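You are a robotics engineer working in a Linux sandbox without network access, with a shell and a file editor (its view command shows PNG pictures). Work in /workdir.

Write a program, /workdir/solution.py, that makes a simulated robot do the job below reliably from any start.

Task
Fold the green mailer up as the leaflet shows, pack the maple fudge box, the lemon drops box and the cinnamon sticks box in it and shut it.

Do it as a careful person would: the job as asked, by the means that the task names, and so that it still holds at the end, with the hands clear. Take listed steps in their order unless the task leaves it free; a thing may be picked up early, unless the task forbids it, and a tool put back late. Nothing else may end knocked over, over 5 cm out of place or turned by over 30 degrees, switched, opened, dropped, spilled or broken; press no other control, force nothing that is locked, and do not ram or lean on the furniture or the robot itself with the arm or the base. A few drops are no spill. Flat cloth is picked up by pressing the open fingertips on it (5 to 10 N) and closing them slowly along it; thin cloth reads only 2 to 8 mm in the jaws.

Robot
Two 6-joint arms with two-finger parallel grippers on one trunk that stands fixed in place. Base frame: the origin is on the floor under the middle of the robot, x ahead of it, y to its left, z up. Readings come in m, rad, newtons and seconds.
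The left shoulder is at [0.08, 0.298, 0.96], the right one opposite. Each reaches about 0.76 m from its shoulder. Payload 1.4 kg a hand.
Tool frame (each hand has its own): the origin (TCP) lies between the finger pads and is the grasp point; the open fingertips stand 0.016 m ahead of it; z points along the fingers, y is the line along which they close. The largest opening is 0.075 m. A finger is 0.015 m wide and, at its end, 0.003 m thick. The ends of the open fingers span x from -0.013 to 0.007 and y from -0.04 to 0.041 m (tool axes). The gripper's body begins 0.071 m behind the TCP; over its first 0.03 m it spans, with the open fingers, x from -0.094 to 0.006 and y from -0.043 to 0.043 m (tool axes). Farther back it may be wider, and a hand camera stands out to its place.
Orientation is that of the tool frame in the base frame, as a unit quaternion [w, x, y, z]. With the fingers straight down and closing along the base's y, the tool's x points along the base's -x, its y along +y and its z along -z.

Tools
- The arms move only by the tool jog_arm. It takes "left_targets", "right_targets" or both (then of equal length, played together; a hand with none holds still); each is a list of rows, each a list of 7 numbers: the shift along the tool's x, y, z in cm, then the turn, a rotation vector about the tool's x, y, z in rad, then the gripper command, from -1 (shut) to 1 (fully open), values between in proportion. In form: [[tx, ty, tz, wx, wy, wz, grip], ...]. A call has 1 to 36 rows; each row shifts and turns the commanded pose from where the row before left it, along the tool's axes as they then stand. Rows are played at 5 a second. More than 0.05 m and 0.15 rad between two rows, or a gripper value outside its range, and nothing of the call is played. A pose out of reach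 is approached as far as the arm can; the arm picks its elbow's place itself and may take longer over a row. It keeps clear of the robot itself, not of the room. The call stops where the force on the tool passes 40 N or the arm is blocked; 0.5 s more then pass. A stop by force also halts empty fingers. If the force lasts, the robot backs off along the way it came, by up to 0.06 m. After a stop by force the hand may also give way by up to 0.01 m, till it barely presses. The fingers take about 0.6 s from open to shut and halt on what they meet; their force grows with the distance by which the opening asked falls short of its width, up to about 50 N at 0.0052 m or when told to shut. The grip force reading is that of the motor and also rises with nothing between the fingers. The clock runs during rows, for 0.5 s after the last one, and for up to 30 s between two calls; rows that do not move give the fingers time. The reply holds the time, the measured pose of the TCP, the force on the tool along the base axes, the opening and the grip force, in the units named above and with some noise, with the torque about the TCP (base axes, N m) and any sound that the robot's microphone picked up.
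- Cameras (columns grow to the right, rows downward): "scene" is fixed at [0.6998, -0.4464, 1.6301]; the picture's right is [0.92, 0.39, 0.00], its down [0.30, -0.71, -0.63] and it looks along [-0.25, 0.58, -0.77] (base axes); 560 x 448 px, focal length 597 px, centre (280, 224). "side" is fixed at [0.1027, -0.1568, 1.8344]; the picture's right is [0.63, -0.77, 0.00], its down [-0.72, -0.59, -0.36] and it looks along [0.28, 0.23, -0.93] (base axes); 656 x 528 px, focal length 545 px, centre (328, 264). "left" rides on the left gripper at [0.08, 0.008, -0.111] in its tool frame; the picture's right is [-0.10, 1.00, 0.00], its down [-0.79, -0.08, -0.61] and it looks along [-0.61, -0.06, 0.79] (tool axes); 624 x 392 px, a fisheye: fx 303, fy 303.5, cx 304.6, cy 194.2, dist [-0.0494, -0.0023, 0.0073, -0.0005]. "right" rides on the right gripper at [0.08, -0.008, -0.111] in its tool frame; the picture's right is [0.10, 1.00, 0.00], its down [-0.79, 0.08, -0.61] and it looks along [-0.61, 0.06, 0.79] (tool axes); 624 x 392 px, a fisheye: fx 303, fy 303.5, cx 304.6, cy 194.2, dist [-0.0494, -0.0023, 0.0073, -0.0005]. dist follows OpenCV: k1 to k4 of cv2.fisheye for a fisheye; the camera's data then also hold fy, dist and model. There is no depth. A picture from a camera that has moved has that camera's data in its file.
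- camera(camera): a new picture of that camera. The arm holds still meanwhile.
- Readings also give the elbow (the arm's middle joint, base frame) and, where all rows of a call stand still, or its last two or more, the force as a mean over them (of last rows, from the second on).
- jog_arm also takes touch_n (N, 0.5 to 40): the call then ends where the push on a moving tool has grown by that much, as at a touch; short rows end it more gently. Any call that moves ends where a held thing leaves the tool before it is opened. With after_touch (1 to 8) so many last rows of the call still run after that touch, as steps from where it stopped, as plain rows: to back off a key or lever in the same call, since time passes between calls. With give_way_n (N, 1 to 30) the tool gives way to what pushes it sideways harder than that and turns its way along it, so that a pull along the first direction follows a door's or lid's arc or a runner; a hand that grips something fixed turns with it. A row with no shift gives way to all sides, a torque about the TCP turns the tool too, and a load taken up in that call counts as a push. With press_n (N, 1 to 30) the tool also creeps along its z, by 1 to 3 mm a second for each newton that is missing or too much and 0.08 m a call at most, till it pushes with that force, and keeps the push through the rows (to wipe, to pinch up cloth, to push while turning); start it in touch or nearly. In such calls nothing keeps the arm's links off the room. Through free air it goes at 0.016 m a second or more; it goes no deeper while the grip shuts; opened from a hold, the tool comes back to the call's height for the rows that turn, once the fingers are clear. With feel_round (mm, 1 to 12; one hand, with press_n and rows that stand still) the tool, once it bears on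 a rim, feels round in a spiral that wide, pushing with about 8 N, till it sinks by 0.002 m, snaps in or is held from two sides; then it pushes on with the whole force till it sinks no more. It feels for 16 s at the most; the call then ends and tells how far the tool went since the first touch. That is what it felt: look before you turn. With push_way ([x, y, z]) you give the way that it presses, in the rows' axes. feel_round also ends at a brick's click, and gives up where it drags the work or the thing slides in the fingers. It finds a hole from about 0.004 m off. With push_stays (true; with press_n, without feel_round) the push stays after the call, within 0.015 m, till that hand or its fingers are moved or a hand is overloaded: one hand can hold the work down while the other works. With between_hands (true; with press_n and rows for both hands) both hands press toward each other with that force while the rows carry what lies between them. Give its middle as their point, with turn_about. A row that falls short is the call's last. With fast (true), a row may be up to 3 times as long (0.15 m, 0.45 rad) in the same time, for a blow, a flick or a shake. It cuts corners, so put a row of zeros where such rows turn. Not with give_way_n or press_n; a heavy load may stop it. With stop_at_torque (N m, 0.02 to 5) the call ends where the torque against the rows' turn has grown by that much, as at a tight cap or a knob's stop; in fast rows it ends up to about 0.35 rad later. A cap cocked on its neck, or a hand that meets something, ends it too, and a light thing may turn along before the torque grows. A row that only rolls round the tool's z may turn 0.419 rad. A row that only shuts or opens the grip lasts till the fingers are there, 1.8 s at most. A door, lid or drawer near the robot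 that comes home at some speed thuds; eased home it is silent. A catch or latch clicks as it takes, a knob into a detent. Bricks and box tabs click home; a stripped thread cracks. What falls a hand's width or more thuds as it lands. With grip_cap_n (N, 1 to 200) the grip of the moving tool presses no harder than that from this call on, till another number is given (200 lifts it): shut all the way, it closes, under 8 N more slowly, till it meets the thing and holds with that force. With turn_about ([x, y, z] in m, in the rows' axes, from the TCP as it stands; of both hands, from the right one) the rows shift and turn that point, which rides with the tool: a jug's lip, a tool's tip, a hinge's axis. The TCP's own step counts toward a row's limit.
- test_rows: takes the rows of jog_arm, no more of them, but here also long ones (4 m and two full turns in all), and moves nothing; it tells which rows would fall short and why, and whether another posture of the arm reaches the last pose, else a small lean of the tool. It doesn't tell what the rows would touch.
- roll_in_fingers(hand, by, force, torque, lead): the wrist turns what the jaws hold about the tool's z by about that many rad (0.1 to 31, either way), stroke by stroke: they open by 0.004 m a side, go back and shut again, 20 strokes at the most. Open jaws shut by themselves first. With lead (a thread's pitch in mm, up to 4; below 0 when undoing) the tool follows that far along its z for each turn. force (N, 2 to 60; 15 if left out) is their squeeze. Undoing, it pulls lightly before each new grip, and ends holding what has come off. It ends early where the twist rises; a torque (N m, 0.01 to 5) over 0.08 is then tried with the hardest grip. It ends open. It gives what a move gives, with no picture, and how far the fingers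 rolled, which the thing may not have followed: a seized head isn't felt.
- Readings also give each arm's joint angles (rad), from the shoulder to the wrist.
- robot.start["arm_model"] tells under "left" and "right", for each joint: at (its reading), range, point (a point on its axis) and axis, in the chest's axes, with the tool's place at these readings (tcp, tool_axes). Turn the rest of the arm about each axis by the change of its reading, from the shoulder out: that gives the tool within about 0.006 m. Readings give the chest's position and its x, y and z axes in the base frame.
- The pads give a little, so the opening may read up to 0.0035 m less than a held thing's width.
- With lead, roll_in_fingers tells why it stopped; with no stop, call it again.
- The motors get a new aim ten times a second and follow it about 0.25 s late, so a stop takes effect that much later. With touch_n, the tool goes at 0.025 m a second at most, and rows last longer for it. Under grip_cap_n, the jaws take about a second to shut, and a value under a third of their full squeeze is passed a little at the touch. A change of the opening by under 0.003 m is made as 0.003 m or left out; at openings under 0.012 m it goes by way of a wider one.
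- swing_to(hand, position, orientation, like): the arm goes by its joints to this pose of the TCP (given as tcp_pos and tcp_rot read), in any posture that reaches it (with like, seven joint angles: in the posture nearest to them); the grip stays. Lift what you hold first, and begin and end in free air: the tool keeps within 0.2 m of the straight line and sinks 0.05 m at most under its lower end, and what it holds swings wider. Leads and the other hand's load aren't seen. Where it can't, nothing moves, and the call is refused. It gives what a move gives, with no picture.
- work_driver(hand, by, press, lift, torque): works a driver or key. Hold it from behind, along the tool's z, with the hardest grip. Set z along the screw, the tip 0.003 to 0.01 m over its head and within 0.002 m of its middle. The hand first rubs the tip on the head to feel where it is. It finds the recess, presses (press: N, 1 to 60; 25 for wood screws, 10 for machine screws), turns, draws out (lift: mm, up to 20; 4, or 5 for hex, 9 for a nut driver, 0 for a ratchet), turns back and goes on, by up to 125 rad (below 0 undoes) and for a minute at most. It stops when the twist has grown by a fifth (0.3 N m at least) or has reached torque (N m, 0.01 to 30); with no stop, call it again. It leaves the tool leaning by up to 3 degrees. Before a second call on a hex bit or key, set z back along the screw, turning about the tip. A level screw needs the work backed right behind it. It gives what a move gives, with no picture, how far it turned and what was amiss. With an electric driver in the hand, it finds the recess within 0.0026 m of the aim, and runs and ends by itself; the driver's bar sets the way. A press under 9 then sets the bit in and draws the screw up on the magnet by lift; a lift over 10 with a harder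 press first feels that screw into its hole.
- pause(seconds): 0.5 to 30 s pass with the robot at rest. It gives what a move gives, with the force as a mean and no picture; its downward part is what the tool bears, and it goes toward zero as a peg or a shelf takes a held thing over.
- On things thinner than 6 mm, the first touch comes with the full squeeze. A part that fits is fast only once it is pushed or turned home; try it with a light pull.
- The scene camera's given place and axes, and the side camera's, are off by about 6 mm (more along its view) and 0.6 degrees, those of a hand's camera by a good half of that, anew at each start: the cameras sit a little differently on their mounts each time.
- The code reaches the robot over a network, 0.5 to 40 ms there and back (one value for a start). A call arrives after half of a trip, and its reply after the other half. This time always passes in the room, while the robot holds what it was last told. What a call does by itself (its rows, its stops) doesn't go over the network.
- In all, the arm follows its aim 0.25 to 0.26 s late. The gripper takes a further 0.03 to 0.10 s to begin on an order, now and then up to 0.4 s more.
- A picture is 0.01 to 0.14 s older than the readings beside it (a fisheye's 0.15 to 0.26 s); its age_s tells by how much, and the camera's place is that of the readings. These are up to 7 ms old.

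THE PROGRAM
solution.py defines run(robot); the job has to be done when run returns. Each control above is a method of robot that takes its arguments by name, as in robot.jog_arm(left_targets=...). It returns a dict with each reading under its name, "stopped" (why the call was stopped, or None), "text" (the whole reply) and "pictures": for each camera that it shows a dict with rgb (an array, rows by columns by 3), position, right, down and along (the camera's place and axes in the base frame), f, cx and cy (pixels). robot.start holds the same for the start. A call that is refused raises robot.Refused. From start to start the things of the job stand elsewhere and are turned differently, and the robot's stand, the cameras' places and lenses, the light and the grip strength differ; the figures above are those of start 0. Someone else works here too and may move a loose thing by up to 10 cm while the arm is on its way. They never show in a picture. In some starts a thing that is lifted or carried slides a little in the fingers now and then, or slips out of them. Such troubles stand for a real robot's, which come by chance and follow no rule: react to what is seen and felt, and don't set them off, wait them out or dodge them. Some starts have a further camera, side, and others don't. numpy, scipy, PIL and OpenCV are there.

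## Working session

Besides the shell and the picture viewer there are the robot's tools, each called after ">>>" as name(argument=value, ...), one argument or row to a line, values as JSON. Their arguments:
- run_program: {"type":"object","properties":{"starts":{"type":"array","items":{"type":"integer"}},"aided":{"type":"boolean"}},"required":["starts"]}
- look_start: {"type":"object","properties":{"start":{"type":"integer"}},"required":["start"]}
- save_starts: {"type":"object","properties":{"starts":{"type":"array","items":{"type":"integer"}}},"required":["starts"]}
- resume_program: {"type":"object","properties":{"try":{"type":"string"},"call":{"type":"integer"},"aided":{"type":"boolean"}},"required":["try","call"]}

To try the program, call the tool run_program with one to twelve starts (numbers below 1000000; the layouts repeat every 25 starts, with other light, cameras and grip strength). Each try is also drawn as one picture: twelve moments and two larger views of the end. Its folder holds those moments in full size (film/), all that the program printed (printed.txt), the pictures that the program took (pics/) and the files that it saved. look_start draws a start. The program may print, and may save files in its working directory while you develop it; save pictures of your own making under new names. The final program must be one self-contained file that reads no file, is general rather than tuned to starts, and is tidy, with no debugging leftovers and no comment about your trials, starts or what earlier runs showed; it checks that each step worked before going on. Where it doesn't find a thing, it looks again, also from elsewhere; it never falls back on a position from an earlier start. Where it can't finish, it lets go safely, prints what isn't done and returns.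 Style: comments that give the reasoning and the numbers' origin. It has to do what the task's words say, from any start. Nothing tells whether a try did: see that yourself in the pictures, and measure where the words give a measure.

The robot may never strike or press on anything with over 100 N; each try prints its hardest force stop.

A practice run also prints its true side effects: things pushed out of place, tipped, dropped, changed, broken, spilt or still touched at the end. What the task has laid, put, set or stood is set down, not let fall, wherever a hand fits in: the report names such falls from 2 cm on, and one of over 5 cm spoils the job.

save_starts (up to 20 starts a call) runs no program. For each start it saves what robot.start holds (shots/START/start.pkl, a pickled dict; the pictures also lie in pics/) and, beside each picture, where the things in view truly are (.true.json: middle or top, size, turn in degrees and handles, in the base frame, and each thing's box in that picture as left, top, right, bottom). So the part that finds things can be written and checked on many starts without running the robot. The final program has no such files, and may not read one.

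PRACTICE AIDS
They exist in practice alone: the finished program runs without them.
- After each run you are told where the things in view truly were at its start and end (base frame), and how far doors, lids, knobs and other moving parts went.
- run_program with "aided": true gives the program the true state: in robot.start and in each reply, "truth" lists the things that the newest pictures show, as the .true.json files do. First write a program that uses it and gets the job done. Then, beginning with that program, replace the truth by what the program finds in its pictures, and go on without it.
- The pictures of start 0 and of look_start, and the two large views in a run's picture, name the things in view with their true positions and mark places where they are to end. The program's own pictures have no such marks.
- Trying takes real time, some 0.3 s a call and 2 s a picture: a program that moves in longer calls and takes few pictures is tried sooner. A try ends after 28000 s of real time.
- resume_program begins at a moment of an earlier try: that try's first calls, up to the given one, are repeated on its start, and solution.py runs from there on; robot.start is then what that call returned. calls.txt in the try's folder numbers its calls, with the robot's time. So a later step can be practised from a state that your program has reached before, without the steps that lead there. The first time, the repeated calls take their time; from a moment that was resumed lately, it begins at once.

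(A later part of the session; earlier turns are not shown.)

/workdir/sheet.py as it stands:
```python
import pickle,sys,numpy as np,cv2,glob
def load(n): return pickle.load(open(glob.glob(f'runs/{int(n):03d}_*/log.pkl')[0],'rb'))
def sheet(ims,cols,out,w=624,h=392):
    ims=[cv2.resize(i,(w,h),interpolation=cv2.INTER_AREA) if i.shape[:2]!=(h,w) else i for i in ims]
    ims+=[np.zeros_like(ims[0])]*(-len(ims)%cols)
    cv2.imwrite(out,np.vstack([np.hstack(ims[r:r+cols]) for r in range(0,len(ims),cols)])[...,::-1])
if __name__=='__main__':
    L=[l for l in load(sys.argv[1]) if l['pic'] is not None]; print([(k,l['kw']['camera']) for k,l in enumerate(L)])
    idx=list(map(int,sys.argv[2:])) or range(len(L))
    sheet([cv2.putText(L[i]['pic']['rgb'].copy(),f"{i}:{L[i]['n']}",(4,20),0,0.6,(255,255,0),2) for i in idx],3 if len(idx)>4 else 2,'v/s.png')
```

```bash
cd /workdir; cat src/a_arm.py src/b_move.py src/c_shape.py
```

```text
import itertools
import time

import cv2
import numpy as np
from scipy.ndimage import gaussian_filter, map_coordinates
from scipy.spatial.distance import cdist
from scipy.spatial.transform import Rotation, Slerp

X, Y, Z = np.eye(3)
HANDS = ('left', 'right')
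DEG = np.pi / 180


class Failed(Exception):
    """A step that could not be done."""


def turn(v):
    return cv2.Rodrigues(np.asarray(v, float))[0]


def turn_of(R):
    return Rotation.from_matrix(R).as_rotvec()


def unit(v):
    v = np.asarray(v, float)
    return v / np.linalg.norm(v, axis=-1, keepdims=True)


def dot(a, b):
    return (a * b).sum(-1)


def other(hand):
    return 'left' if hand == 'right' else 'right'


# ---------------------------------------------------------------- the arms
# Link lengths (m) and joint ranges (rad) are those of robot.start["arm_model"].
# Joints here: azimuth, shoulder, elbow, wrist pitch, wrist lean, roll.
BASE = {'left': np.array([0.06, 0.3, 0.96]), 'right': np.array([0.06, -0.3, 0.96])}
SHOULDER, UPPER, FORE, BEND, WRIST = 0.02, 0.264, 0.2522, 0.24, 0.074
TCP_OFF = np.array([0.044, 0, 0.1663])
Q_LOW = np.array([-2.58, -1.535, 0.30, -1.535, -1.535, -2.059])
Q_HIGH = np.array([2.58, 2.059, 3.054, 1.535, 1.535, 2.059])


def forward(hand, q):
    """TCP, tool axes, and each joint's place and axis, for any stack of joint vectors."""
    q = np.asarray(q, float)
    az, sh, el, pitch, lean, roll = (q[..., i, None] for i in range(6))
    out = np.cos(az) * X + np.sin(az) * Y
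    across = np.cos(az) * Y - np.sin(az) * X

    def link(a):
        return np.sin(a) * out + np.cos(a) * Z
    p0 = BASE[hand] + 0 * out
    p1 = p0 + SHOULDER * out
    p2 = p1 + UPPER * link(sh)
    p3 = p2 + FORE * link(sh + el - BEND)
    d, hinge = link(sh + el + pitch), link(sh + el + pitch - np.pi / 2)
    p4 = p3 + WRIST * d
    z = np.cos(lean) * d + np.sin(lean) * across
    x = np.sin(roll) * np.cross(z, hinge) - np.cos(roll) * hinge
    R = np.stack([x, np.cross(z, x), z], -1)
    return (p4 + R @ TCP_OFF, R, np.stack([p0, p1, p2, p3, p4, p4], -2),
            np.stack([Z + 0 * out, across, across, across, hinge, -z], -2))


def inverse(hand, p, R):
    """Joint vectors for tool poses; out of reach, the elbow falls below its range."""
    x, z = R[..., 0], R[..., 2]
    w = p - R @ TCP_OFF - BASE[hand]
    az = np.arctan2(w[..., 1], w[..., 0])
    out = np.stack([np.cos(az), np.sin(az), 0 * az], -1)
    lean = np.arcsin(np.clip(dot(z, np.cross(Z, out)), -1, 1))
    total = np.arctan2(dot(z, out), z[..., 2]) % (2 * np.pi)
    hinge = np.sin(total)[..., None] * Z - np.cos(total)[..., None] * out
    roll = np.arctan2(dot(x, np.cross(z, hinge)), -dot(x, hinge))
    r = dot(w, out) - WRIST * np.sin(total) - SHOULDER
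    h = w[..., 2] - WRIST * np.cos(total)
    bend = np.arccos(np.clip((r * r + h * h - UPPER ** 2 - FORE ** 2) / (2 * UPPER * FORE), -1, 1))
    sh = np.arctan2(r, h) - np.arctan2(FORE * np.sin(bend), UPPER + FORE * np.cos(bend))
    return np.stack([az, sh, bend + BEND, total - sh - bend - BEND, lean, roll], -1)


def jacobian(hand, q):
    p, _, at, axes = forward(hand, q)
    return np.vstack([np.cross(axes, p - at).T, axes.T])


def wrist_lever(hand, q):
    """The longest lever that an upright force at the fingertips has on a wrist joint."""
    p, R, at, axes = forward(hand, q)
    return np.abs(np.cross(axes, (p + 0.016 * R[..., 2])[..., None, :] - at)[..., 3:, 2]).max(-1)


def joint_room(q):
    return np.minimum(q - Q_LOW, Q_HIGH - q).min(-1)


def tool_axes(along, close):
    """Tool orientation with the fingers along one direction, closing nearest to another."""
    z = unit(along)
    y = unit(close - dot(z, close)[..., None] * z)
    return np.stack([np.cross(y, z), y, z], -1)


# ------------------------------------------------------------------ motion
# Each joint stops short of its aim by a dead band (friction over stiffness), so the
# aim is led by that much in the way the joint moves. A wanted push F is asked for as
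# the joint deflection J'F / stiffness, which presses without dragging the tip along.
DEAD_BAND = np.array([7.5, 4, 9.6, 11.5, 12, 11.4]) / 1000    # measured by moving to and fro; it grows
DEAD_BAND_RISE = np.array([0, 53, 20, 66, 200, 0]) / 1000    # by this for each metre of the hand's lever on a joint
PLAY = np.array([2, 0, 0, 6, 6, 9]) / 1000    # a link trails its motor by this much more
SAG = np.array([0, 0.002, 0.005, 0, 0, 0])
STIFFNESS = np.array([80, 80, 80, 10, 10, 10.])
TRIM = np.array([3, 4, 3, 1.8, 1.5, 1.0]) / STIFFNESS    # torques for about 8 N at the fingertips
FULL_OPEN = 0.075
NO_FORCE = np.zeros(6)    # force, and torque about the TCP


def between(a, b, step, angle, least=1):
    """Poses after a, up to b, along the straight line."""
    w = turn_of(a[1].T @ b[1])
    n = int(max(least, np.ceil(np.linalg.norm(b[0] - a[0]) / step), np.ceil(np.linalg.norm(w) / angle)))
    return [(a[0] + (b[0] - a[0]) * k / n, a[1] @ turn(w * k / n)) for k in range(1, n + 1)]


def camera_pose(picture):
    axes = np.array([picture[k] for k in ('right', 'down', 'along')]).T
    return np.array(picture['position']), Rotation.from_matrix(axes).as_matrix()


class Arm:
    """What one arm was last told, and what it was meant to do by that."""

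    def __init__(self, hand, reading):
        self.hand, self.opening = hand, FULL_OPEN
        self.lost = False    # a row fell short, so the robot's commanded pose may not be the one sent
        self.carried = None    # points of the box in its jaws, in tool axes
        self.error = np.zeros(6)    # true joint angles less those read
        self.read(reading)
        self.restart()
        if hand in reading.get('pictures', ()):
            (p, R), (eye, axes) = self.pose_read, camera_pose(reading['pictures'][hand])
            self.seat = R.T @ (eye - p), R.T @ axes    # of the hand's camera

    def read(self, reading):
        w, x, y, z = reading[self.hand + '_tcp_rot']
        self.pose_read = (np.array(reading[self.hand + '_tcp_pos']), Rotation.from_quat([x, y, z, w]).as_matrix())
        self.q_read = inverse(self.hand, *self.pose_read)
        self.width = reading[self.hand + '_grip_width']
        self.load = np.array(reading[self.hand + '_contact_force'])

    def restart(self):
        """At the start and after a stop, the robot counts rows from where the tool stands."""
        self.sent, self.aim = self.pose_read, self.q_read
        self.lead, self.trim, self.force = np.zeros(6), np.zeros(6), NO_FORCE
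        self.wanted = self.pose()

    def slack(self):
        return PLAY * self.lead

    def joints(self):
        return self.q_read + self.error - self.slack()

    def pose(self):
        return forward(self.hand, self.joints())[:2]

    def correct(self, gain=0.8, most=1.0):
        """Adds what the joints fell short by to their aim: called often, this stiffens the arm up to a limit."""
        miss = inverse(self.hand, *self.wanted) - self.joints()
        miss[np.abs(miss) < [0.001, 0.001, 0.0015, 0.003, 0.003, 0.006]] = 0    # under 0.5 mm at the fingertips
        limit = TRIM * [most, most, most, 1, 1, 1]    # a wrist that is asked for more counts as blocked
        self.trim = np.clip(self.trim + gain * miss, -limit, limit)
        self.lead += 0.5 * np.abs(np.sign(miss)) * (np.sign(miss) - self.lead)    # half the way only, so as not to overshoot

    def rows(self, p, R, opening, force):
        """The jog rows that bring the tool to a true pose, pushing with a force."""
        q = inverse(self.hand, p, R) - self.error
        aim = q + jacobian(self.hand, q).T @ force / STIFFNESS
        _, axes, at, about = forward(self.hand, q)
        band = DEAD_BAND + DEAD_BAND_RISE * np.abs(np.cross(about, at[4] + 0.04 * axes[:, 2] - at)[:, 2])
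        self.lead = np.clip(self.lead + 3 * (aim - self.aim) / band, -1, 1)
        self.aim, self.wanted, self.opening, self.force = aim, (p, R), opening, force
        goal = forward(self.hand, np.clip(aim + self.trim + band * self.lead + self.slack() - SAG, Q_LOW, Q_HIGH))[:2]
        rows = []
        for p1, R1 in between(self.sent, goal, 0.049, 0.149):
            p0, R0 = self.sent
            rows.append([*(100 * R0.T @ (p1 - p0)).tolist(), *turn_of(R0.T @ R1).tolist(),
                         float(np.clip(2 * opening / FULL_OPEN - 1, -1, 1))])
            self.sent = p1, R1
        return rows

    def line(self, p=None, R=None, opening=None, force=NO_FORCE, step=0.03, least=1, start=None, evenly=False):
        """Waypoints along a straight line, with the force changing evenly."""
        p0, R0, open0, f0 = start or (*self.wanted, self.opening, self.force)
        poses = between((p0, R0), (p0 if p is None else p, R0 if R is None else R), step, 0.1, least)
        opening = open0 if opening is None else opening
        shares = np.arange(1, len(poses) + 1) / len(poses)
        return [(*pose, open0 + (opening - open0) * (k if evenly else 1), f0 + (force - f0) * k) for k, pose in zip(shares, poses)]


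class Body:
    def __init__(self, robot):
        self.robot, self.reply, self.clicks = robot, robot.start, 0
        self.arms = {hand: Arm(hand, robot.start) for hand in HANDS}

    def call(self, control, **arguments):
        self.reply = getattr(self.robot, control)(**arguments)
        self.clicks += str(self.reply.get('heard')).count('click')
        for arm in self.arms.values():
            arm.read(self.reply)
        return self.reply

    def wait(self, seconds):
        self.call('pause', seconds=seconds)

    def play(self, paths, **options):
        """Plays waypoints of one or both hands; the shorter list waits at its end."""
        n = max(map(len, paths.values()))
        rows = {hand: [] for hand in paths}
        for k in range(n):
            new = {hand: self.arms[hand].rows(*path[min(k, len(path) - 1)]) for hand, path in paths.items()}
            for hand, r in new.items():
                rows[hand] += r + [[0.0] * 6 + r[-1][6:]] * (max(map(len, new.values())) - len(r))
        for k in range(0, max(map(len, rows.values())), 36):
            self.call('jog_arm', **{hand + '_targets': r[k:k + 36] for hand, r in rows.items()}, **options)
            for hand in paths:
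                self.arms[hand].lost |= any(key.startswith(hand + ' hand out of reach') for key in self.reply)
                for key in self.reply:
                    if key.startswith(hand + ' hand out of reach'): print(key[:10], key[58:], self.reply[key])
            for hand in paths:
                a = self.arms[hand]; e = np.linalg.norm(a.sent[0] - a.pose_read[0]); dq = inverse(hand, *a.sent) - a.q_read
                if k + 36 >= len(rows[hand]) and (e > 0.075 or self.reply['stopped']): print('  lag', hand, round(e * 1000), dq.round(2))
            if self.reply['stopped']:
                print('Stopped:', self.reply['stopped'][:70])
                self.resume([hand for hand in HANDS if hand not in paths])
                return False
            if any(self.arms[hand].lost for hand in paths):
                for hand in paths:
                    if self.arms[hand].lost:
                        self.recover(hand)
                return False
        return True

    def resume(self, resting):
        """A stop takes the push off both arms; a resting hand that held the mailer down presses again."""
        pushes = {hand: (*arm.wanted, arm.opening, arm.force) for hand, arm in self.arms.items() if hand in resting and arm.force.any()}
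        for arm in self.arms.values():
            arm.restart()
        for hand, push in pushes.items():
            any(self.move(hand, *push, least=3) for _ in range(3))

    def recover(self, hand):
        """Makes the commanded pose a known one again, by swinging to where the tool is."""
        arm = self.arms[hand]
        try:
            self.call('swing_to', hand=hand, position=self.reply[hand + '_tcp_pos'], orientation=self.reply[hand + '_tcp_rot'],
                      like=self.reply[hand + '_joint angles'])
        except self.robot.Refused as e:
            print('refused', e)
            return
        arm.restart()
        arm.lost = False

    def move(self, hand, p=None, R=None, opening=None, force=NO_FORCE, step=0.03, least=1, **options):
        return self.play({hand: self.arms[hand].line(p, R, opening, np.asarray(force, float), step, least)}, **options)

    def picture(self, camera):
        return self.robot.camera(camera=camera)['pictures'][camera]


# ------------------------------------------------------- the robot's shape
# Measured on pictures that one hand took of the other (mm, tool axes). A finger is a
# fin: at each depth behind its tip it has a thickness and reaches that far to -x.
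TIP = 0.016
FIN = np.array([[0, 2.5, -5], [5, 4, -9], [10, 5, -13], [20, 8, -23], [30, 11, -33], [40, 14, -43],
                [50, 17.5, -54], [60, 21, -70], [70, 25, -94], [85, 25, -94]])
FINGER = np.array([[x, y, 16 - depth] for depth, thick, back in FIN
                   for x in np.linspace(6, back, 2 + int(depth // 18)) for y in (0, thick)]) / 1000
FINGER_EDGES = np.array([[x, y, 16 - depth] for depth in np.arange(0, 70, 2.5)
                         for x in (6, np.interp(depth, FIN[:, 0], FIN[:, 2]))
                         for y in (0, np.interp(depth, FIN[:, 0], FIN[:, 1]))]) / 1000
RAIL = np.array([[-96, -58, -71], [9, 58, -55]]) / 1000    # the plate and racks that the fingers run on
RAIL_POINTS = np.array([[x, y, z] for x in np.linspace(*RAIL[:, 0], 4) for y in np.linspace(*RAIL[:, 1], 5) for z in RAIL[:, 2]])
HAND_BALLS = np.array([[x, y, -84, 16] for x in (-8, -44, -80) for y in (-30, 0, 30)]
                      + [[-44, 0, z, 32] for z in (-115, -145, -175, -200)] + [[-78, 0, -118, 22]]
                      + [[15, 0, -100, 9], [35, 0, -103, 9], [55, 0, -105, 9], [84, 0, -114, 21]]) / 1000


def finger_points(p, R, opening):
    both = np.vstack([(FINGER + opening / 2 * Y) * [1, side, 1] for side in (1, -1)])
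    return p[..., None, :] + both @ np.swapaxes(R, -1, -2)


def hand_points(p, R, opening):
    return np.concatenate([finger_points(p, R, opening), p[..., None, :] + RAIL_POINTS @ np.swapaxes(R, -1, -2)], -2)


def arm_balls(hand, q):
    """Balls that cover the hand's body, the wrist motors and the two long links."""
    p, R, at, axes = forward(hand, q)
    shoulder, elbow, wrist, roll = (at[..., i, :] for i in range(1, 5))
    across, hinge = axes[..., 3, :], axes[..., 4, :]
    balls = [(roll + 0.045 * hinge, 0.034), (roll + 0.072 * hinge, 0.036), (wrist + 0.05 * hinge, 0.036),
             (wrist + 0.012 * across, 0.038), (wrist - 0.012 * across, 0.038)]
    balls += [(elbow + k * (wrist - elbow), r) for k, r in ((0, 0.05), (0.2, 0.055), (0.4, 0.045), (0.6, 0.04), (0.8, 0.038))]
    balls += [(shoulder + k * (elbow - shoulder), 0.042) for k in (0.4, 0.7)]
    centres = np.concatenate([p[..., None, :] + HAND_BALLS[:, :3] @ np.swapaxes(R, -1, -2),
                              np.stack([c for c, _ in balls], -2)], -2)
    return centres, np.r_[HAND_BALLS[:, 3], [r for _, r in balls]]


def box_gap(points, low, high):
    """Signed distance from points to a box along the axes."""
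    d = np.maximum(low - points, points - high)
    return np.linalg.norm(np.maximum(d, 0), axis=-1) + np.minimum(d.max(-1), 0)
```

```bash
cd /workdir; cat src/d_mailer.py src/h_jobs.py
```

```text
# -------------------------------------------------------------- the mailer
# The blank's cut, measured on hand-camera pictures (mm; x to its right, y to its lid).
# Each panel: its parent, a point of its crease, the way it points, and its outline.
TABLE, CARD, WALL = 0.75, 0.003, 0.0097
SIDES = {'L': -1, 'R': 1}


def cut_blank():
    def both(half):
        return half + [(-x, y) for x, y in half[::-1]]
    ear = [(90, 59), (140, 59), (143, 62), (143, 109.5), (118, 123.7), (90, 125)]
    wing = [(82, 128.5), (99.3, 134.1), (113.5, 142.8), (129.3, 157.7), (144.4, 177), (144.4, 209.6), (82, 231.8)]
    cut = {'floor': (None, (0, 0), (0, 1), both([(93.3, -56.6), (93.3, 56.6)])),
           'front': ('floor', (0, -56.6), (0, -1), both([(90, -127.5), (90, -56.6)])),
           'back': ('floor', (0, 56.6), (0, 1), both([(90, 56.6), (90, 127.4)])),
           'lid': ('back', (0, 127.4), (0, 1), both([(82, 127.4), (82, 237)])),
           'tuck': ('lid', (0, 237), (0, 1), both([(77.7, 237), (77.7, 279), (74.5, 291), (65.7, 299.9), (53.7, 303.1)]))}
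    for side, s in SIDES.items():
        for name, parent, at, outline in (
                ('front ear', 'front', 90, [(x, -y) for x, y in ear]), ('back ear', 'back', 90, ear),
                ('wing', 'lid', 82, wing),
                ('outer', 'floor', 93.3, [(93.3, -58.2), (164.3, -58.2), (164.3, 58.2), (93.3, 58.2)]),
                ('top', 'outer ' + side, 164.3, [(164.3, -54), (171, -54), (171, 54), (164.3, 54)]),
                ('inner', 'top ' + side, 171, [(171, -54), (240.7, -51), (240.7, 51), (171, 54)])):
            cut[f'{name} {side}'] = (parent, (s * at, 0), (s, 0), [(s * x, y) for x, y in outline])
    return cut


class Panel:
    def __init__(self, parent, crease, way, outline):
        self.parent, self.crease, self.way = parent, np.r_[crease, 0] / 1000, np.r_[way, 0.0]
        self.axis = np.cross(self.way, Z)
        self.corners = np.c_[outline, np.zeros(len(outline))] / 1000
        self.edges = np.roll(self.corners, -1, 0) - self.corners
        self.middle = self.corners.mean(0)
        normals = unit(np.cross(self.edges, Z))
        self.normals = normals * np.sign(dot(normals, self.corners - self.middle))[:, None]
        self.limits = dot(self.normals, self.corners)
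        self.rim = np.vstack([a + e * np.arange(0, 1, 1 / np.ceil(np.linalg.norm(e) / 0.008))[:, None]
                              for a, e in zip(self.corners, self.edges)])

    def outside(self, flat):
        return (flat @ self.normals.T - self.limits).max(-1)


PANELS = {name: Panel(*v) for name, v in cut_blank().items()}
CREASES = list(PANELS)[1:]
INDEX = {name: 6 + k for k, name in enumerate(CREASES)}


class Mailer:
    """Its state: the floor's shift and turn (x, y, z, tilt, tilt, yaw) and each crease's angle."""

    def __init__(self, state):
        self.state = np.array(state, float)
        self.yaw, self.place = self.state[5], self.state[[0, 1, 5]]
        self.axes = turn(self.yaw * Z)
        self.origin = np.r_[self.state[:2], TABLE]
        self.frames = {'floor': (turn([*self.state[3:5], 0]) @ self.axes, self.origin + (self.state[2] + CARD / 2) * Z)}
        for name in CREASES:
            panel = PANELS[name]
            R, t = self.frames[panel.parent]
            folded = R @ turn(panel.axis * self.state[INDEX[name]])
            self.frames[name] = folded, t + (R - folded) @ panel.crease

    def angle(self, name):
        return self.state[INDEX[name]] / DEG

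    def bent(self, angles):
        state = self.state.copy()
        for name, angle in angles.items():
            state[INDEX[name]] = angle * DEG
        return Mailer(state)

    def placed(self, place=(0, 0, 0)):
        """The same shape, level on the table at another x, y and yaw; at zero, in its own frame."""
        return Mailer([*place[:2], 0, 0, 0, place[2], *self.state[6:]])

    def at(self, x, y, z):
        """A point given in mm from the floor's middle, z from the table."""
        return self.origin + self.axes @ [x, y, z] / 1000

    def on(self, name, x, y, z=0):
        """A point of a panel, given in mm as on the flat blank, z from the card's middle."""
        R, t = self.frames[name]
        return t + R @ [x, y, z] / 1000

    def way(self, name):
        return self.frames[name][0] @ PANELS[name].way

    def face(self, name):
        """The normal of the panel's inner face, which is up on the flat blank."""
        return self.frames[name][0][:, 2]

    def hinge(self, name):
        return self.frames[name][0] @ PANELS[name].axis

    def gap(self, points, names):
        gap = np.full(points.shape[:-1], 1.0)
        for name in names:
            R, t = self.frames[name]
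            flat = (points - t) @ R
            a, b = PANELS[name].outside(flat), np.abs(flat[..., 2]) - CARD / 2
            gap = np.minimum(gap, np.hypot(np.maximum(a, 0), np.maximum(b, 0)) + np.minimum(np.maximum(a, b), 0))
        return gap

    def rims(self, names=PANELS):
        return np.vstack([PANELS[name].rim @ self.frames[name][0].T + self.frames[name][1] for name in names])


# ------------------------------------------------------- the folding strokes
# A crease keeps two thirds of what it was bent beyond 16 degrees, once it has been held
# there for a few seconds. So a wall that is to stand upright is folded nearly flat.
def kept(peak):
    return 0.665 * (peak - 16)


def peak_for(rest):
    return rest / 0.665 + 16


SHUT_TIP = TIP * Z
PINCH_ROLL = 50


def from_upright(options):
    return np.arccos(np.clip(-options[:, 2, 2], -1, 1)) / DEG


def finger_tips(options, way):
    """Tool points on the tip of that finger which lies in a given direction."""
    return np.sign(options[:, :, 1] @ way)[:, None] * Y + TIP * Z


def lowest_corner(options):
    return 0.005 * np.clip(-20 * options[:, 2, :1], -1, 1) * X


def pinch_jobs(m, name, spots, touch, roll=PINCH_ROLL):
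    """One fingertip stands on a crease, the other takes the panel's edge; the hand then rolls about the crease."""
    way, hinge = m.way(name), m.hinge(name)
    options = turn(-hinge * 2.3 * DEG) @ family(way, (-8, 0, 8), [0])    # the outer tip is lower by the card's thickness
    tips = finger_tips(options, -way) + lowest_corner(options)
    jobs = []
    for x, y in spots:
        anchor = m.at(x, y, 3)
        rolled = [Step(anchor, 0.068, m.bent({name: a}), touch, swing=turn(hinge * a * DEG), force=-Z) for a in (0, roll / 2, roll)]
        away = Step(anchor + 0.03 * Z - 0.02 * way, FULL_OPEN, m.bent({name: kept(roll)}), swing=rolled[-1].swing)
        jobs.append(Job([Step(anchor + 0.025 * Z, FULL_OPEN, m), *rolled, away], options, tips, 0.0003 * np.abs(options[:, :, 2] @ hinge) / DEG))
    return jobs


LEVEL_TIPS = np.concatenate([family(turn(a * DEG * Z) @ X, range(-40, 41, 10), [0]) for a in range(0, 180, 15)])


def press_jobs(m, spots, opening=0.07):
    """Both fingertips press a flat part of the card on the table."""
    flat = [name for name in PANELS if m.face(name)[2] > 0.99 and m.on(name, *1000 * PANELS[name].middle)[2] < TABLE + 0.008]
    tips = SHUT_TIP + lowest_corner(LEVEL_TIPS)
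    return [Job([Step(m.at(x, y, 30), opening, m), Step(m.at(x, y, 3), opening, m, (*flat, 'table'), force=-Z)],
                LEVEL_TIPS, tips, 0.00005 * from_upright(LEVEL_TIPS) + 0.004 * (opening == 0)) for x, y in spots]


def hold_jobs(m, s):
    """The far end of a side strip is out of the other hand's way."""
    return press_jobs(m.bent({'inner L': 0, 'inner R': 0, 'top L': 0, 'top R': 0}), [(s * 200, 0), (s * 190, 15)])


def pushing(m, name, x, y, opening=0.0, touch=(), **more):
    """The fingertip on a panel's outer face, but never in the table."""
    point = np.maximum(m.on(name, x, y, -1.5), [-9, -9, TABLE + 0.006])
    return Step(point, opening, m, (name, 'table', *touch), (PANELS[name], *m.frames[name]), **more)


def gripping(m, name, x, y, opening=CARD, **more):
    """The jaws on both faces of a panel; the options are given as on the flat blank."""
    return Step(m.on(name, x, y), opening, m, (name,), swing=m.frames[name][0], shut=opening == CARD, **more)


def back_jobs(m, peak):
    """The lid covers the back wall from behind, so a wing serves as the handle that swings both over."""
    jobs, now = [], m.angle('back')
    for (side, s), (first, last) in itertools.product(SIDES.items(), ((20, -12), (35, -20))):
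        wing = 'wing ' + side

        def at(a, bend, opening=CARD, **more):
            return gripping(m.bent({'back': a, 'lid': np.interp(a, [now, 60], [m.angle('lid'), -20]), wing: bend}), wing, s * 130, 193, opening, **more)
        start, end = at(now, first, 0.07).but(mailer=m), gripping(m.bent({'back': kept(peak)}), wing, s * 130, 193, 0.07)
        arc = [at(a, np.interp(a, [50, 120], [first, last])) for a in np.linspace(now, peak, 9)]
        steps = [start.but(back=0.05, touch=()), start, *arc, at((peak + kept(peak)) / 2, last / 2), end.but(opening=CARD, shut=True), end, end.but(back=0.05)]
        options = np.array([tool_axes(turn(s * a * DEG * Z) @ (-s * X), way * Z) for a in range(-10, 51, 10) for way in (1, -1)])
        jobs.append(Job(steps, options, 0 * Z, 0.0001 * (first - 20)))
    return jobs


def lid_jobs(m, peak, slope=92):
    """From above, the grip on a wing can bear down hard enough to fold the back wall nearly flat."""
    jobs, now, rest = [], m.angle('back'), kept(peak)
    for side, s in SIDES.items():
        wing = 'wing ' + side

        def at(a, opening=CARD, force=0):
            return gripping(m.bent({'back': a, 'lid': slope - a, wing: 0}), wing, s * 104, 210, opening, force=-force * unit([s * 0.15, 0, 1]))
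        start = at(now, 0.07).but(point=m.on(wing, s * 104, 210), mailer=m)
        arc = [at(a, force=np.interp(a, [95, peak], [0, 12])) for a in np.linspace(now, peak, 8)]
        after = m.bent({'back': rest, 'lid': -kept(peak - slope)})
        end = at(rest, 0.07).but(point=at(rest).point + 0.012 * Y, mailer=after)
        steps = [start.but(back=0.04, touch=()), start, start.but(opening=CARD, shut=True), *arc, at((peak + rest) / 2, force=6), at(rest), end,
                 end.but(point=end.point + s * 0.03 * X, back=0.03, touch=())]
        options = np.array([tool_axes(turn(s * a * DEG * Z) @ (-s * X), way * Z) for a in range(55, 81, 5) for way in (1, -1)])
        jobs.append(Job(steps, options, 0 * Z, 0.01 * np.abs(options[:, 0, 2])))
    return jobs


def hand_axes(along, camera, s=1):
    """An orientation given for the mailer's right side by the way of the fingers and of the camera; s = -1 mirrors it."""
    along, camera = np.array([along, camera]) * [s, 1, 1]
    return tool_axes(along, np.cross(along, camera))


LEANS = np.array([turn(np.array(v) * 9 * DEG) for v in itertools.product((0, -1, 1), repeat=3)])


def push_job(m, name, peak, keys, spare=16, opening=0.0, touch=()):
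    """A fingertip pushes a panel over from its outer face and lets it come back.

    Keys give, for some angles of the panel, the spot on it and the hand's orientation."""
    now, rest = m.angle(name), kept(peak)
    angles, xs, ys, axes = zip(*keys)
    orientation = Slerp(angles, Rotation.from_matrix(axes))

    def at(a):
        return pushing(m.bent({name: a}), name, np.interp(a, angles, xs), np.interp(a, angles, ys), opening, touch,
                       swing=orientation(np.clip(a, angles[0], angles[-1])).as_matrix())
    start, end = at(now - spare).but(mailer=m, touch=touch), at(rest - spare).but(mailer=m.bent({name: rest}), touch=touch)
    arc = [at(a) for a in np.linspace(now, peak, 2 + int((peak - now) / 20))]
    steps = [start.but(back=0.045), start, *arc, at((peak + rest) / 2), at(rest), end, end.but(back=0.045)]
    tip = SHUT_TIP - np.sign(axes[0][:, 1] @ m.face(name)) * Y
    return Job(steps, LEANS, tip, 0.008 * Rotation.from_matrix(LEANS).magnitude(), tip_first=arc[-1:])


def front_jobs(m, peak):
    return [push_job(m, 'front', peak, [(a, s * 68, -112, hand_axes([-0.12, 0.1, -0.98], X, s)) for a in (0, 180)]) for s in SIDES.values()]


def ear_jobs(m, name, peak):
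    """At first an ear is pushed low down: a higher push tips its wall in, and the ear then jams on the flat strip."""
    s, touch = SIDES[name[-1]], ('floor', 'table', 'outer ' + name[-1])
    if name.startswith('front'):
        keys = [(-50, 85, [-0.3, 0, -0.95]), (-10, 67, [-0.45, 0.3, -0.84]), (60, 67, [-0.55, 0.3, -0.78]), (110, 88, [-0.62, 0.1, -0.78]),
                (150, 88, [-0.65, -0.13, -0.75])]
        return [push_job(m, name, peak, [(a, s * 129, -y, hand_axes(along, s * X, s)) for a, y, along in keys], 20, 0.0, touch)]
    # the wing hangs over a back ear: one finger of the open hand reaches in under it
    keys = [(-50, 85, [-0.54, -0.11, -0.83], [-0.72, -0.42, 0.53]), (-10, 67, [-0.38, -0.15, -0.91], [-0.88, -0.22, 0.4]),
            (60, 67, [-0.38, -0.1, -0.92], [-0.88, -0.22, 0.4]), (110, 88, [-0.32, 0.3, -0.9], [-0.8, -0.58, 0.1]),
            (150, 88, [-0.26, 0.59, -0.77], [-0.65, -0.69, -0.31])]
    return [push_job(m, name, peak, [(a, s * 129, y, hand_axes(along, camera, s)) for a, y, along, camera in keys], 20, 0.05, touch)]


def nudge_jobs(m, wall):
    """Brings a wall back against the stop that its ears make, from wherever friction has left it."""
    if wall == 'front':
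        name, spot, axes = wall, (-60, -112), hand_axes([0.05, 0.1, -1], X)
        states = [{wall: a} for a in (m.angle(wall) - 14, 88, 99)]
    else:
        name, spot, axes = 'wing L', (-130, 185), hand_axes([0.3, 0.1, -0.95], [0.6, -0.8, 0.1])
        states = [{wall: a, 'lid': m.angle('lid') + b} for a, b in ((m.angle(wall) - 8, -5), (88, 4), (91, 22))]
    start, *arc = (pushing(m.bent(state), name, *spot, swing=axes) for state in states)
    start = start.but(mailer=m, touch=())
    return [Job([start.but(back=0.04), start, *arc, start, start.but(back=0.04)], LEANS, SHUT_TIP, 0.008 * Rotation.from_matrix(LEANS).magnitude())]


def strip_jobs(m, side, low=7):
    """One finger raises a side strip and tips its inner wall over; the other then comes down outside the outer wall."""
    s, (outer, top, inner) = SIDES[side], (f'{part} {side}' for part in ('outer', 'top', 'inner'))
    ears, strip = {f'{wall} ear {side}': 90 for wall in ('front', 'back')}, (outer, top, inner)
    now, jobs = m.angle(inner) + m.angle(top), []
    options = family(X, range(-30, 31, 10), [0])
    tips = finger_tips(options, -s * X)
    for y, tilt in itertools.product((-15, 0, 15), (0, 12)):
        arc = []
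        for a, b, r, opening, lean in ((12, 40, 222, 0, 42), (28, 44, 219, 0, 38), (55, 46, 212, 0.035, 28), (80, 48, 206, FULL_OPEN, 12), (91, 52, 204, FULL_OPEN, tilt / 2),
                                       (91, 75, 204, FULL_OPEN, 0), (91, 100, 207, FULL_OPEN, 0), (90, 125, 212, FULL_OPEN, 0), (89, 140, 215, 0.06, 0),
                                       (89, 158, 212, 0.048, 0), (90, 176, 208, 0.036, 0), (90, 180, 205, WALL, 0)):
            bent = m.bent({**ears, outer: a, top: b / 2, inner: b / 2})
            arc.append(pushing(bent, inner, s * r, y, opening, (*strip, *ears), swing=turn(s * Y * max(lean, tilt) * DEG)))
        # the fingertip goes in under the inner wall's edge, clear of the table, on which it would jam
        wedge = [Step(m.at(s * x, y, z), 0, m.bent({inner: b, top: 0}), ('table', inner), None, arc[0].swing)
                 for x, z, b in ((256, low, now), (234, low, max(now, 25)), (222, 14, 40), (214, 32, 55))]
        steps = [Step(wedge[0].point + 0.04 * Z, 0, m, swing=arc[0].swing), *wedge, *arc,
                 Step(arc[-1].point + [-s * 0.01, 0, 0.065], 0.03, arc[-1].mailer)]
        jobs.append(Job(steps, options, tips, 0.00005 * from_upright(options) + 0.002 * (tilt > 0)))
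    return jobs


def wall_jobs(m, side):
    """The jaws take a finished side wall from above: the mailer's best handle."""
    strip = [f'{part} {side}' for part in ('outer', 'top', 'inner', 'front ear', 'back ear')]
    options = family(X, range(-40, 41, 10), [0])
    jobs = []
    for y in (0, -25):
        down = Step(m.at(SIDES[side] * 90, y, 50), WALL, m, strip, force=-Z, shut=True)
        around = down.but(opening=0.035, force=0 * Z, shut=False)
        jobs.append(Job([around.but(point=down.point + 0.06 * Z, touch=()), around, down], options, 0 * Z, 0.00005 * from_upright(options)))
    return jobs
```

```bash
cd /workdir; cat src/dbg.py; for e in 24 25 26 27 28; do echo "#### e$e"; cat src/e$e.py; done; cat lib.py feas.py tt.py
```

```text
import pickle
np.set_printoptions(precision=3, suppress=True, linewidth=200, formatter={'float':lambda v:f'{v:.4g}' if abs(v)>1e-4 else '0'})
LOG=[]; PREV={}
class Spy:
    def __init__(s,robot): s.robot=robot; s.start=robot.start; s.Refused=robot.Refused; s.last=robot.start; s.truth={}; s.note(robot.start); s.n=0; s.keys=set()
    def note(s,r):
        for t in r.get('truth') or []: s.truth[t['name']]=t
    def __getattr__(s,k):
        f=getattr(s.robot,k)
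        def g(**kw):
            r=f(**kw); s.note(r); s.n+=1
            for a in r:
                if a not in s.start and a not in s.keys and a not in('taken','left_mean force','right_mean force') and not any(x in a for x in('allow a turn','stopped in','out of reach','stops so far')): print('  KEY',s.n,a[:60],str(r[a])[:80]); s.keys.update([a] if 'mean' in a or a in('stopped','text') else [])
            if 'left_tcp_pos' in r: s.last={a:b for a,b in r.items() if a not in('pictures','truth','text')}
            LOG.append(dict(call=k,n=s.n,kw=kw if k=='camera' else None,r=s.last,truth=dict(s.truth),fresh=[t['name'] for t in r.get('truth') or []],pic=r['pictures'][kw['camera']] if k=='camera' else None,text=r.get('text','')[-300:] if k!='camera' else ''))
            return r
        return g
    def ang(s): return {k[13:]:t['now'] for k,t in s.truth.items() if 'now' in t and abs(t['now'])>0.3}
    def frame(s):
        m=s.truth['green mailer']; return np.array([*m['centre'][:2],0.75]),turn([0,0,m['yaw']*DEG])
def savelog(): pickle.dump(LOG,open('log.pkl','wb'))
def tname(n):
    s={'L':'left ','R':'right '}.get(n[-1],''); n=n[:-2] if s else n
    return 'green mailer '+s+{'front':'front wall','back':'back wall','tuck':'tuck flap','wing':'lid wing','outer':'outer wall','top':'wall top','inner':'inner wall'}.get(n,n)
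def true_mailer(tr,fresh=None):
    m=tr['green mailer']; st=np.zeros(6+len(CREASES)); st[:2]=m['centre'][:2]; st[5]=m['yaw']*DEG
    for n in CREASES:
        if tname(n) in tr: st[INDEX[n]]=tr[tname(n)]['now']*DEG
    if fresh:
        ax=turn(st[5]*Z); get=lambda n,k:np.array(tr[tname(n)][k]); has=lambda n:tname(n) in fresh
        def el(n,sg):
            a=ax.T@get(n,'axis')*(-SIDES[n[-1]]); a=a*sg; return np.arctan2(a[2],a[1]*sg)
        for wall,sg in(('back',1),('front',-1)):
            for sd in 'LR':
                if not has(wall) and has(f'{wall} ear {sd}'): st[INDEX[wall]]=el(f'{wall} ear {sd}',sg)
        if not(has('back') or has('back ear L') or has('back ear R')) and has('lid'):
            a=ax.T@(get('lid','pivot')-[*st[:2],TABLE+.0015]); st[INDEX['back']]=np.arctan2(a[2],a[1]-.0566)
        for sd in 'LR':
            if not has('lid') and has('wing '+sd): st[INDEX['lid']]=(el('wing '+sd,1)+1)%(2*np.pi)-1-st[INDEX['back']]
        for n in ('front','back','lid'):
            if not has(n): tr[tname(n)]={**tr.get(tname(n),{}),'now':round(st[INDEX[n]]/DEG,1)}
        M=Mailer(st); A=[];B=[]
        for n in CREASES:
            if tname(n) in fresh:
                P=PANELS[n]; R,t=M.frames[n]; v=t+R@(P.crease+P.axis*dot(P.middle-P.crease,P.axis))
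                if n[:-2] in('outer','top','inner') or n in('front','back','lid','tuck'): A.append(v[:2]-st[:2]); B.append(np.array(tr[tname(n)]['pivot'][:2])-st[:2])
        if A:
            A=np.array(A);B=np.array(B); st[5]+=np.sum(A[:,0]*B[:,1]-A[:,1]*B[:,0])/(np.sum(A*A)+0.004)
    return Mailer(st)
def tm(robot): return true_mailer(robot.truth,LOG[-1]['fresh'] if LOG else [t['name'] for t in robot.start.get('truth') or []])
def angs(robot):
    t=tm(robot); fr=LOG[-1]['fresh'] if LOG else []; ab=lambda n:n.replace('front ear ','fe').replace('back ear ','be').replace(' ','')
    ch=[n for n in CREASES if abs(t.angle(n)-PREV.get(n,0))>1.5]; PREV.update({n:t.angle(n) for n in ch})
    return ' '.join(f"{ab(n)}{'=' if tname(n) in fr else '~'}{t.angle(n):.0f}" for n in ch)+(f" TILT{robot.truth['green mailer']['tilt']}" if robot.truth['green mailer']['tilt']>1 else '')
def cmp(w,tag=''):
    t=tm(w.robot); m=w.mailer; fr=LOG[-1]['fresh']
    print(tag,'n',w.robot.n,'pose err',((m.state[:2]-t.state[:2])*1000).round(1),round((m.yaw-t.yaw)/DEG,1),{n:(round(t.angle(n),1),round(m.angle(n),1)) for n in CREASES if tname(n) in fr and abs(m.angle(n)-t.angle(n))>1.5})
def sync(w,pose=True):
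    t=tm(w.robot)
    fr=LOG[-1]['fresh'] if LOG else [x['name'] for x in w.robot.start.get('truth') or []]
    for n in CREASES: w.eyes.expect({n:t.angle(n)},0.5 if tname(n) in fr else 4)
    if pose:
        for k,s in ((0,0.0007),(1,0.0007),(5,0.003)): w.eyes.reset(k,t.state[k],s)
def loc(w,p): m=w.mailer; return (m.axes.T@(p-m.origin)*1000).round(1)
def calib(w):
    sync(w); aid_room(w)
    for h in HANDS: w.park(h)
    w.look('scene','side')
    for h in HANDS:
        m=w.mailer
        w.view_from(h,m.at(0,60,0),[0.2,0.23],lambda s:0.015*(1+s[:,2]),aim=-0.1)
        v=w.views([h]); ok=w.eyes.fit_fingers(v[0]); st,sp,e,f=w.eyes.fit(v); w.eyes.accept(st,sp); print(h,ok,e.sum(),f.sum(),w.eyes.left)
        for x,y in ((-110,-60),(110,-60)):
            w.view_from(h,m.at(x,y,0),[0.2,0.25]); e,f=w.look(h); print(h,e.sum(),f.sum(),w.eyes.left,w.arms[h].error*1000)
        w.park(h)
    cmp(w)
def _note(w,tag,stroke,step):
    A=w.arms[stroke.hand]; ax=turn(stroke.place[2]*Z); t=tm(w.robot); m=w.mailer
    print(f'{w.robot.n} {tag}: off',(-ax.T@w.miss(stroke,step)*1000).round(0),*(['rot',ro.round(0)] if np.abs(ro:=ax.T@turn_of(A.pose()[1]@stroke.pose(step)[1].T)/DEG).max()>2.5 else []),*(['w',round(A.width*1000,1)] if A.width>0.0005 else []),'F',(ax.T@A.load).round(0),*(['Ft',ft.round(0)] if np.abs(ft:=ax.T@np.linalg.solve(jacobian(stroke.hand,A.q_read).T,A.trim*STIFFNESS)[:3]).max()>2.5 else []),angs(w.robot),*(['moved',mv.round(0)] if np.abs(mv:=np.r_[loc(w,t.origin)[:2],(t.yaw-m.yaw)/DEG]).max()>1.5 else []),)
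Worker.note=_note
def aid_room(w):
    l=w.robot.truth['lemon drops box']; o=np.array([*l['centre'][:2],TABLE]); R=turn(l['yaw']*DEG*Z); r=w.room
    r.blocks['board']=(o,R,np.array([-.078,-.133,0]),np.array([.078,.133,.034]))
    r.blocks['leaflet']=(o+R@[0,.28,0],R@turn(-28*DEG*X),np.array([-.66,0,0]),np.array([.02,.1,.34]))
    r.edge=(o+R@[0,-.19,0],R@Y)
def pick(w,jobs,holds=None,hands=HANDS):
    s,a,b=best_pair(w.room,jobs,holds,w.mailer.place,hands)
    print('pick',round(s*1000,1),[len(j.options) for j in jobs],*[(x.hand,x.R[:,2].round(2),x.R[:,0].round(2),(x.steps[1].point*1000).round(0)[:2]) for x in (a,b) if x])
    if a is None: raise Failed('no stroke')
    return a,b
def trace(w,S,steps,pace=0.008,tag='s',**k):
    for i,s in enumerate(steps):
        w.follow(S,[s],pace,**k); w.note(f'{tag}{i}',S,s)
def snap(w,*c):
    for n in c or ('scene',): w.picture(n)
def ckpt(w,name,**extra):
    d=dict(arms={h:dict(a.__dict__) for h,a in w.arms.items()},eyes={k:v for k,v in w.eyes.__dict__.items() if k!='arms'},room=dict(w.room.__dict__),truth=w.robot.truth,n=w.robot.n,extra=extra,
           w={k:v for k,v in w.__dict__.items() if k not in('robot','arms','eyes','room','reply','seen')})
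    pickle.dump(d,open(f'ck_{name}.pkl','wb')); print('CKPT',name,'call',w.robot.n)
CK=None
def restore(w):
    import base64
    d=pickle.loads(base64.b64decode(CK))
    w.cameras=CAMERAS
    for h,a in w.arms.items(): a.__dict__.update(d['arms'][h])
    w.eyes.__dict__.update(d['eyes']); w.room.__dict__.update(d['room']); w.__dict__.update(d['w']); w.robot.truth={**d['truth'],**w.robot.truth}; w.robot.n=d['n']
    return d['extra']
def run(robot):
    robot=Spy(robot); w=Worker(robot)
    try: main(w)
    except Failed as e: print('FAILED',e)
    finally: savelog()
def held(w,H,S):
    if H is not None: w.let_go(H)
    w.park(S[1].hand); w.park(S[0].hand); w.hold(S[1]); w.note('hold',S[1],S[1].steps[1]); sync(w); return S
def saveH(H): return (H.hand,H.R,H.tip,H.shift,H.place,H.steps[1].point)
def loadH(w,d):
    m=w.mailer.placed(); job=press_jobs(m.bent({n:0 for n in CREASES}),[d[5][:2]*1000])[0]; H=Stroke(job,d[0],0,0.01,d[4]); H.R,H.tip,H.shift=d[1:4]; return H
def solo(w,jobs,hand):
    S=best_strokes(w.room,jobs,hand,w.mailer.place,w.bulk(other(hand)))
    if not S: raise Failed(f'no stroke {[len(j.options) for j in jobs]}')
    S=S[0]; print('solo',round(S.score*1000,1),[len(j.options) for j in jobs],S.hand,S.R[:,2].round(2),S.R[:,0].round(2)); return S
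def saveS(S):
    return dict(hand=S.hand,R=S.R,tip=S.tip,shift=S.shift,place=S.place,score=S.score,steps=[{**vars(s),'mailer':s.mailer.state,'against':None} for s in S.steps])
def loadS(d):
    S=Stroke.__new__(Stroke); S.__dict__.update(d); S.steps=[Step(**{**s,'mailer':Mailer(s['mailer'])}) for s in d['steps']]; return S
VERBOSE=False
def need(ok):
    if not ok: raise Failed('need')
#### e24
BT=('back ear L','back ear R','wing L','wing R','outer L','outer R','table','back')
def held(w,H,S):
    if H is not None: w.let_go(H)
    w.park(S[1].hand); w.park(S[0].hand); w.hold(S[1]); w.note('hold',S[1],S[1].steps[1]); sync(w); return S
def main(w):
    ex=restore(w)
    job=pinch_jobs(Mailer(np.zeros(6+len(CREASES))),'front',[(-45,-57)],('front','floor','table'))[0]
    S=Stroke(job,'left',0,0.01,None); S.hand,S.R,S.tip,S.shift,_=ex['S']; S.place=w.mailer.place
    w.carry(S,np.linspace(S.place,[0.355,0.225,-90*DEG],14)); sync(w); print(w.mailer.place,angs(w.robot))
    for sd,s in SIDES.items():
        m=w.mailer.placed(); S,_=pick(w,pinch_jobs(m,'inner '+sd,[(s*170.5,0)],('inner '+sd,'top '+sd,'outer '+sd,'table'))); w.pinch(S); sync(w)
    m=w.mailer.placed(); S,_=pick(w,pinch_jobs(m,'back',[(-108,55),(108,55)],BT)); w.pinch(S); sync(w); ckpt(w,'pinched'); m=w.mailer.placed()
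    S,H=held(w,None,pick(w,back_jobs(m,128),hold_jobs(m,-1))); w.swing(S); sync(w); w.let_go(H); sync(w); ckpt(w,'swung'); m=w.mailer.placed()
    S,H=held(w,None,pick(w,lid_jobs(m,156),hold_jobs(m,1))); w.swing(S,2.5); sync(w); snap(w); m=w.mailer.placed()
    S,_=pick(w,front_jobs(m,154)[:1],None,['left']); w.push(S,2.5); sync(w); w.let_go(H); sync(w); snap(w); ckpt(w,'walls')
#### e25
def held(w,H,S):
    if H is not None: w.let_go(H)
    w.park(S[1].hand); w.park(S[0].hand); w.hold(S[1]); w.note('hold',S[1],S[1].steps[1]); sync(w); return S
def main(w):
    ex=restore(w); m=w.mailer.placed()
    S,H=held(w,None,pick(w,lid_jobs(m,154),hold_jobs(m,1))); w.swing(S,2.5); sync(w); snap(w); m=w.mailer.placed()
    S,_=pick(w,front_jobs(m,155)[:1],None,['left']); w.push(S,2.5); sync(w); snap(w); ckpt(w,'walls',H=(H.R,H.tip,H.shift,H.place,H.steps[1].point))
    for wall in('back','front'):
        m=w.mailer.placed(); J=ear_jobs(m,wall+' ear L',145); print([len(j.options) for j in J])
        S=best_strokes(w.room,J,'left',m.place*0+w.mailer.place,w.bulk('right'))[0]; w.push(S); sync(w); snap(w)
    w.let_go(H); sync(w); ckpt(w,'earsL')
#### e26
def main(w):
    ex=restore(w); H=loadH(w,('right',*ex['H']))
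    for wall in('back','front'):
        w.push(solo(w,ear_jobs(w.mailer.placed(),wall+' ear L',152),'left')); sync(w); snap(w)
    ckpt(w,'earsL',H=saveH(H))
    S=solo(w,strip_jobs(w.mailer.placed(),'L'),'left'); w.roll_strip(S); snap(w,'scene','left'); ckpt(w,'shutL',H=saveH(H))
#### e27
def main(w):
    ex=restore(w); H=loadH(w,ex['H'])
    S=solo(w,strip_jobs(w.mailer.placed(),'L'),'left'); print(S.steps[1].point); w.roll_strip(S); ckpt(w,'shutL',H=saveH(H))
    st=S.steps[-2]
    for dz in (3,6,9,12,15):
        w.track(S,[st.but(shut=True,point=st.point-dz*0.001*Z)]); w.note(f'down{dz}',S,st)
    snap(w,'scene','left')
    w.follow(S,[st.but(opening=0.03)],least=4); w.note('open',S,st); w.follow(S,[st.but(opening=0.03,point=st.point+0.01*X),S.steps[-1]]); w.note('off',S,S.steps[-1]); snap(w,'scene','left')
#### e28
def main(w):
    ex=restore(w); sync(w)
    P=np.array([.345,.19,-80*DEG]); m=w.mailer.placed()
    _,_,H=best_pair(w.room,strip_jobs(m.bent({'front ear R':87,'back ear R':87}),'R'),wall_jobs(m,'L'),P,['right']); H.place=w.mailer.place
    w.take_wall(H); w.slide(H,np.linspace(H.place,P,6)); sync(w)
    for wall in('back','front'):
        w.push(solo(w,ear_jobs(w.mailer.placed(),wall+' ear R',152),'right')); sync(w); need(w.mailer.angle(wall+' ear R')>75)
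    ckpt(w,'earsR',H=saveS(H))
    S=solo(w,strip_jobs(w.mailer.placed(),'R'),'right'); need(w.roll_strip(S)); sync(w); w.park('right'); snap(w); ckpt(w,'tray',H=saveS(H))
import glob as _g
for _f in sorted(_g.glob('/workdir/src/[a-w]_*.py'))+['/workdir/src/dbg.py']: exec(compile(open(_f).read(),_f,'exec'))
from tt import truth,start
from sheet import load,sheet
def overlay(view,M,k=2):
    im=cv2.resize(view.data['rgb'],None,fx=k,fy=k,interpolation=cv2.INTER_CUBIC); e=Edges(view,M)
    for u,f in zip(e.pixels,e.free): cv2.circle(im,(int((u[0]+.5)*k),int((u[1]+.5)*k)),1,(255,0,255) if f else (255,255,0),-1)
    return im
_JI=Job.__init__
def _ji(self,steps,options,tips,*a,**k):
    self.all=(options,np.broadcast_to(tips,(len(options),3))); _JI(self,steps,options,tips,*a,**k)
Job.__init__=_ji
def why(job,n=3):
    O,T=job.all; S=np.array([hand_room(*s.pose(O,T),s.opening,s.mailer,s.touch) for s in job.steps]); print('best per step',(S.max(1)*1000).round(0))
    for k in np.argsort(-S.min(0))[:n]:
        print(' z',O[k][:,2].round(2),'x',O[k][:,0].round(2),(S[:,k]*1000).round(0))
        s=job.steps[S[:,k].argmin()]; p,R=s.pose(O[k],T[k]); c=p+HAND_BALLS[:,:3]@R.T; f=finger_points(p,R,s.opening)
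        out={}
        for nme in PANELS:
            a=(s.mailer.gap(c,[nme])-HAND_BALLS[:,3]); b=min(s.mailer.gap(f,[nme]).min(),finger_gap((s.mailer.rims([nme])-p)@R,s.opening).min())
            if a.min()<0.008: out[nme+' ball%d'%a.argmin()]=round(a.min()*1000)
            if b<0.004: out[nme]=round(b*1000)
        print('   ',out,'table',round((f[:,2].min()-TABLE)*1000),round(((c[:,2]-HAND_BALLS[:,3]).min()-TABLE)*1000))
def reach(job,r,hand,P,n=2,rest=None):
    "per step: joint room (rad) and clearance (mm) of the best options"
    Q=np.array([inverse(hand,*to_room(P,p,R)) for p,R in job.poses]); J=joint_room(Q)
    C=np.array([r.clearance(hand,q,s.opening,rest,s.mailer,P) for q,s in zip(Q,job.steps)])
    for k in np.argsort(-C.min(0))[:n]:
        i=C[:,k].argmin(); print(hand,'z',job.options[k][:,2].round(2),'x',job.options[k][:,0].round(2),(C[:,k]*1000).round(0),'q',Q[i,k].round(2))
from lib import *
import sys,time
def room_of(t):
    l=t['lemon drops box']; o=np.array([*l['centre'][:2],TABLE]); R=turn(l['yaw']*DEG*Z); r=Room()
    r.blocks['board']=(o,R,np.array([-.078,-.133,0]),np.array([.078,.133,.034]))
    r.blocks['leaflet']=(o+R@[0,.28,0],R@turn(-28*DEG*X),np.array([-.66,0,0]),np.array([.02,.1,.34]))
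    r.edge=(o+R@[0,-.19,0],R@Y); return r
FLAT=Mailer(np.zeros(6+len(CREASES)))
def grid(i,m=FLAT):
    t=truth(i); r=room_of(t); c=t['green mailer']; p0=np.array([*c['centre'][:2],c['yaw']*DEG])
    P=np.array([p0+[x,y,a*DEG] for x in np.arange(-.18,.19,.03) for y in np.arange(-.18,.19,.03) for a in range(-75,76,15)])
    return r,p0,P[(r.fits(m,P)>0)|(np.abs(P-p0).sum(1)<1e-6)]
def cost(P,p0): return np.hypot(*(P-p0)[:,:2].T)+0.15*np.abs((P-p0)[:,2])
def sc(r,jobs,P,hands=HANDS): return np.max([j.rank(r,h,P).max(1,initial=-1) for j in jobs for h in hands],0)
import json,pickle,numpy as np,glob
def truth(i):
    d={}
    for f in glob.glob(f'shots/{i}/pics/*.true.json'):
        for t in json.load(open(f))['things']: d[t['name']]=t
    return d
def start(i): return pickle.load(open(f'shots/{i}/start.pkl','rb'))
```

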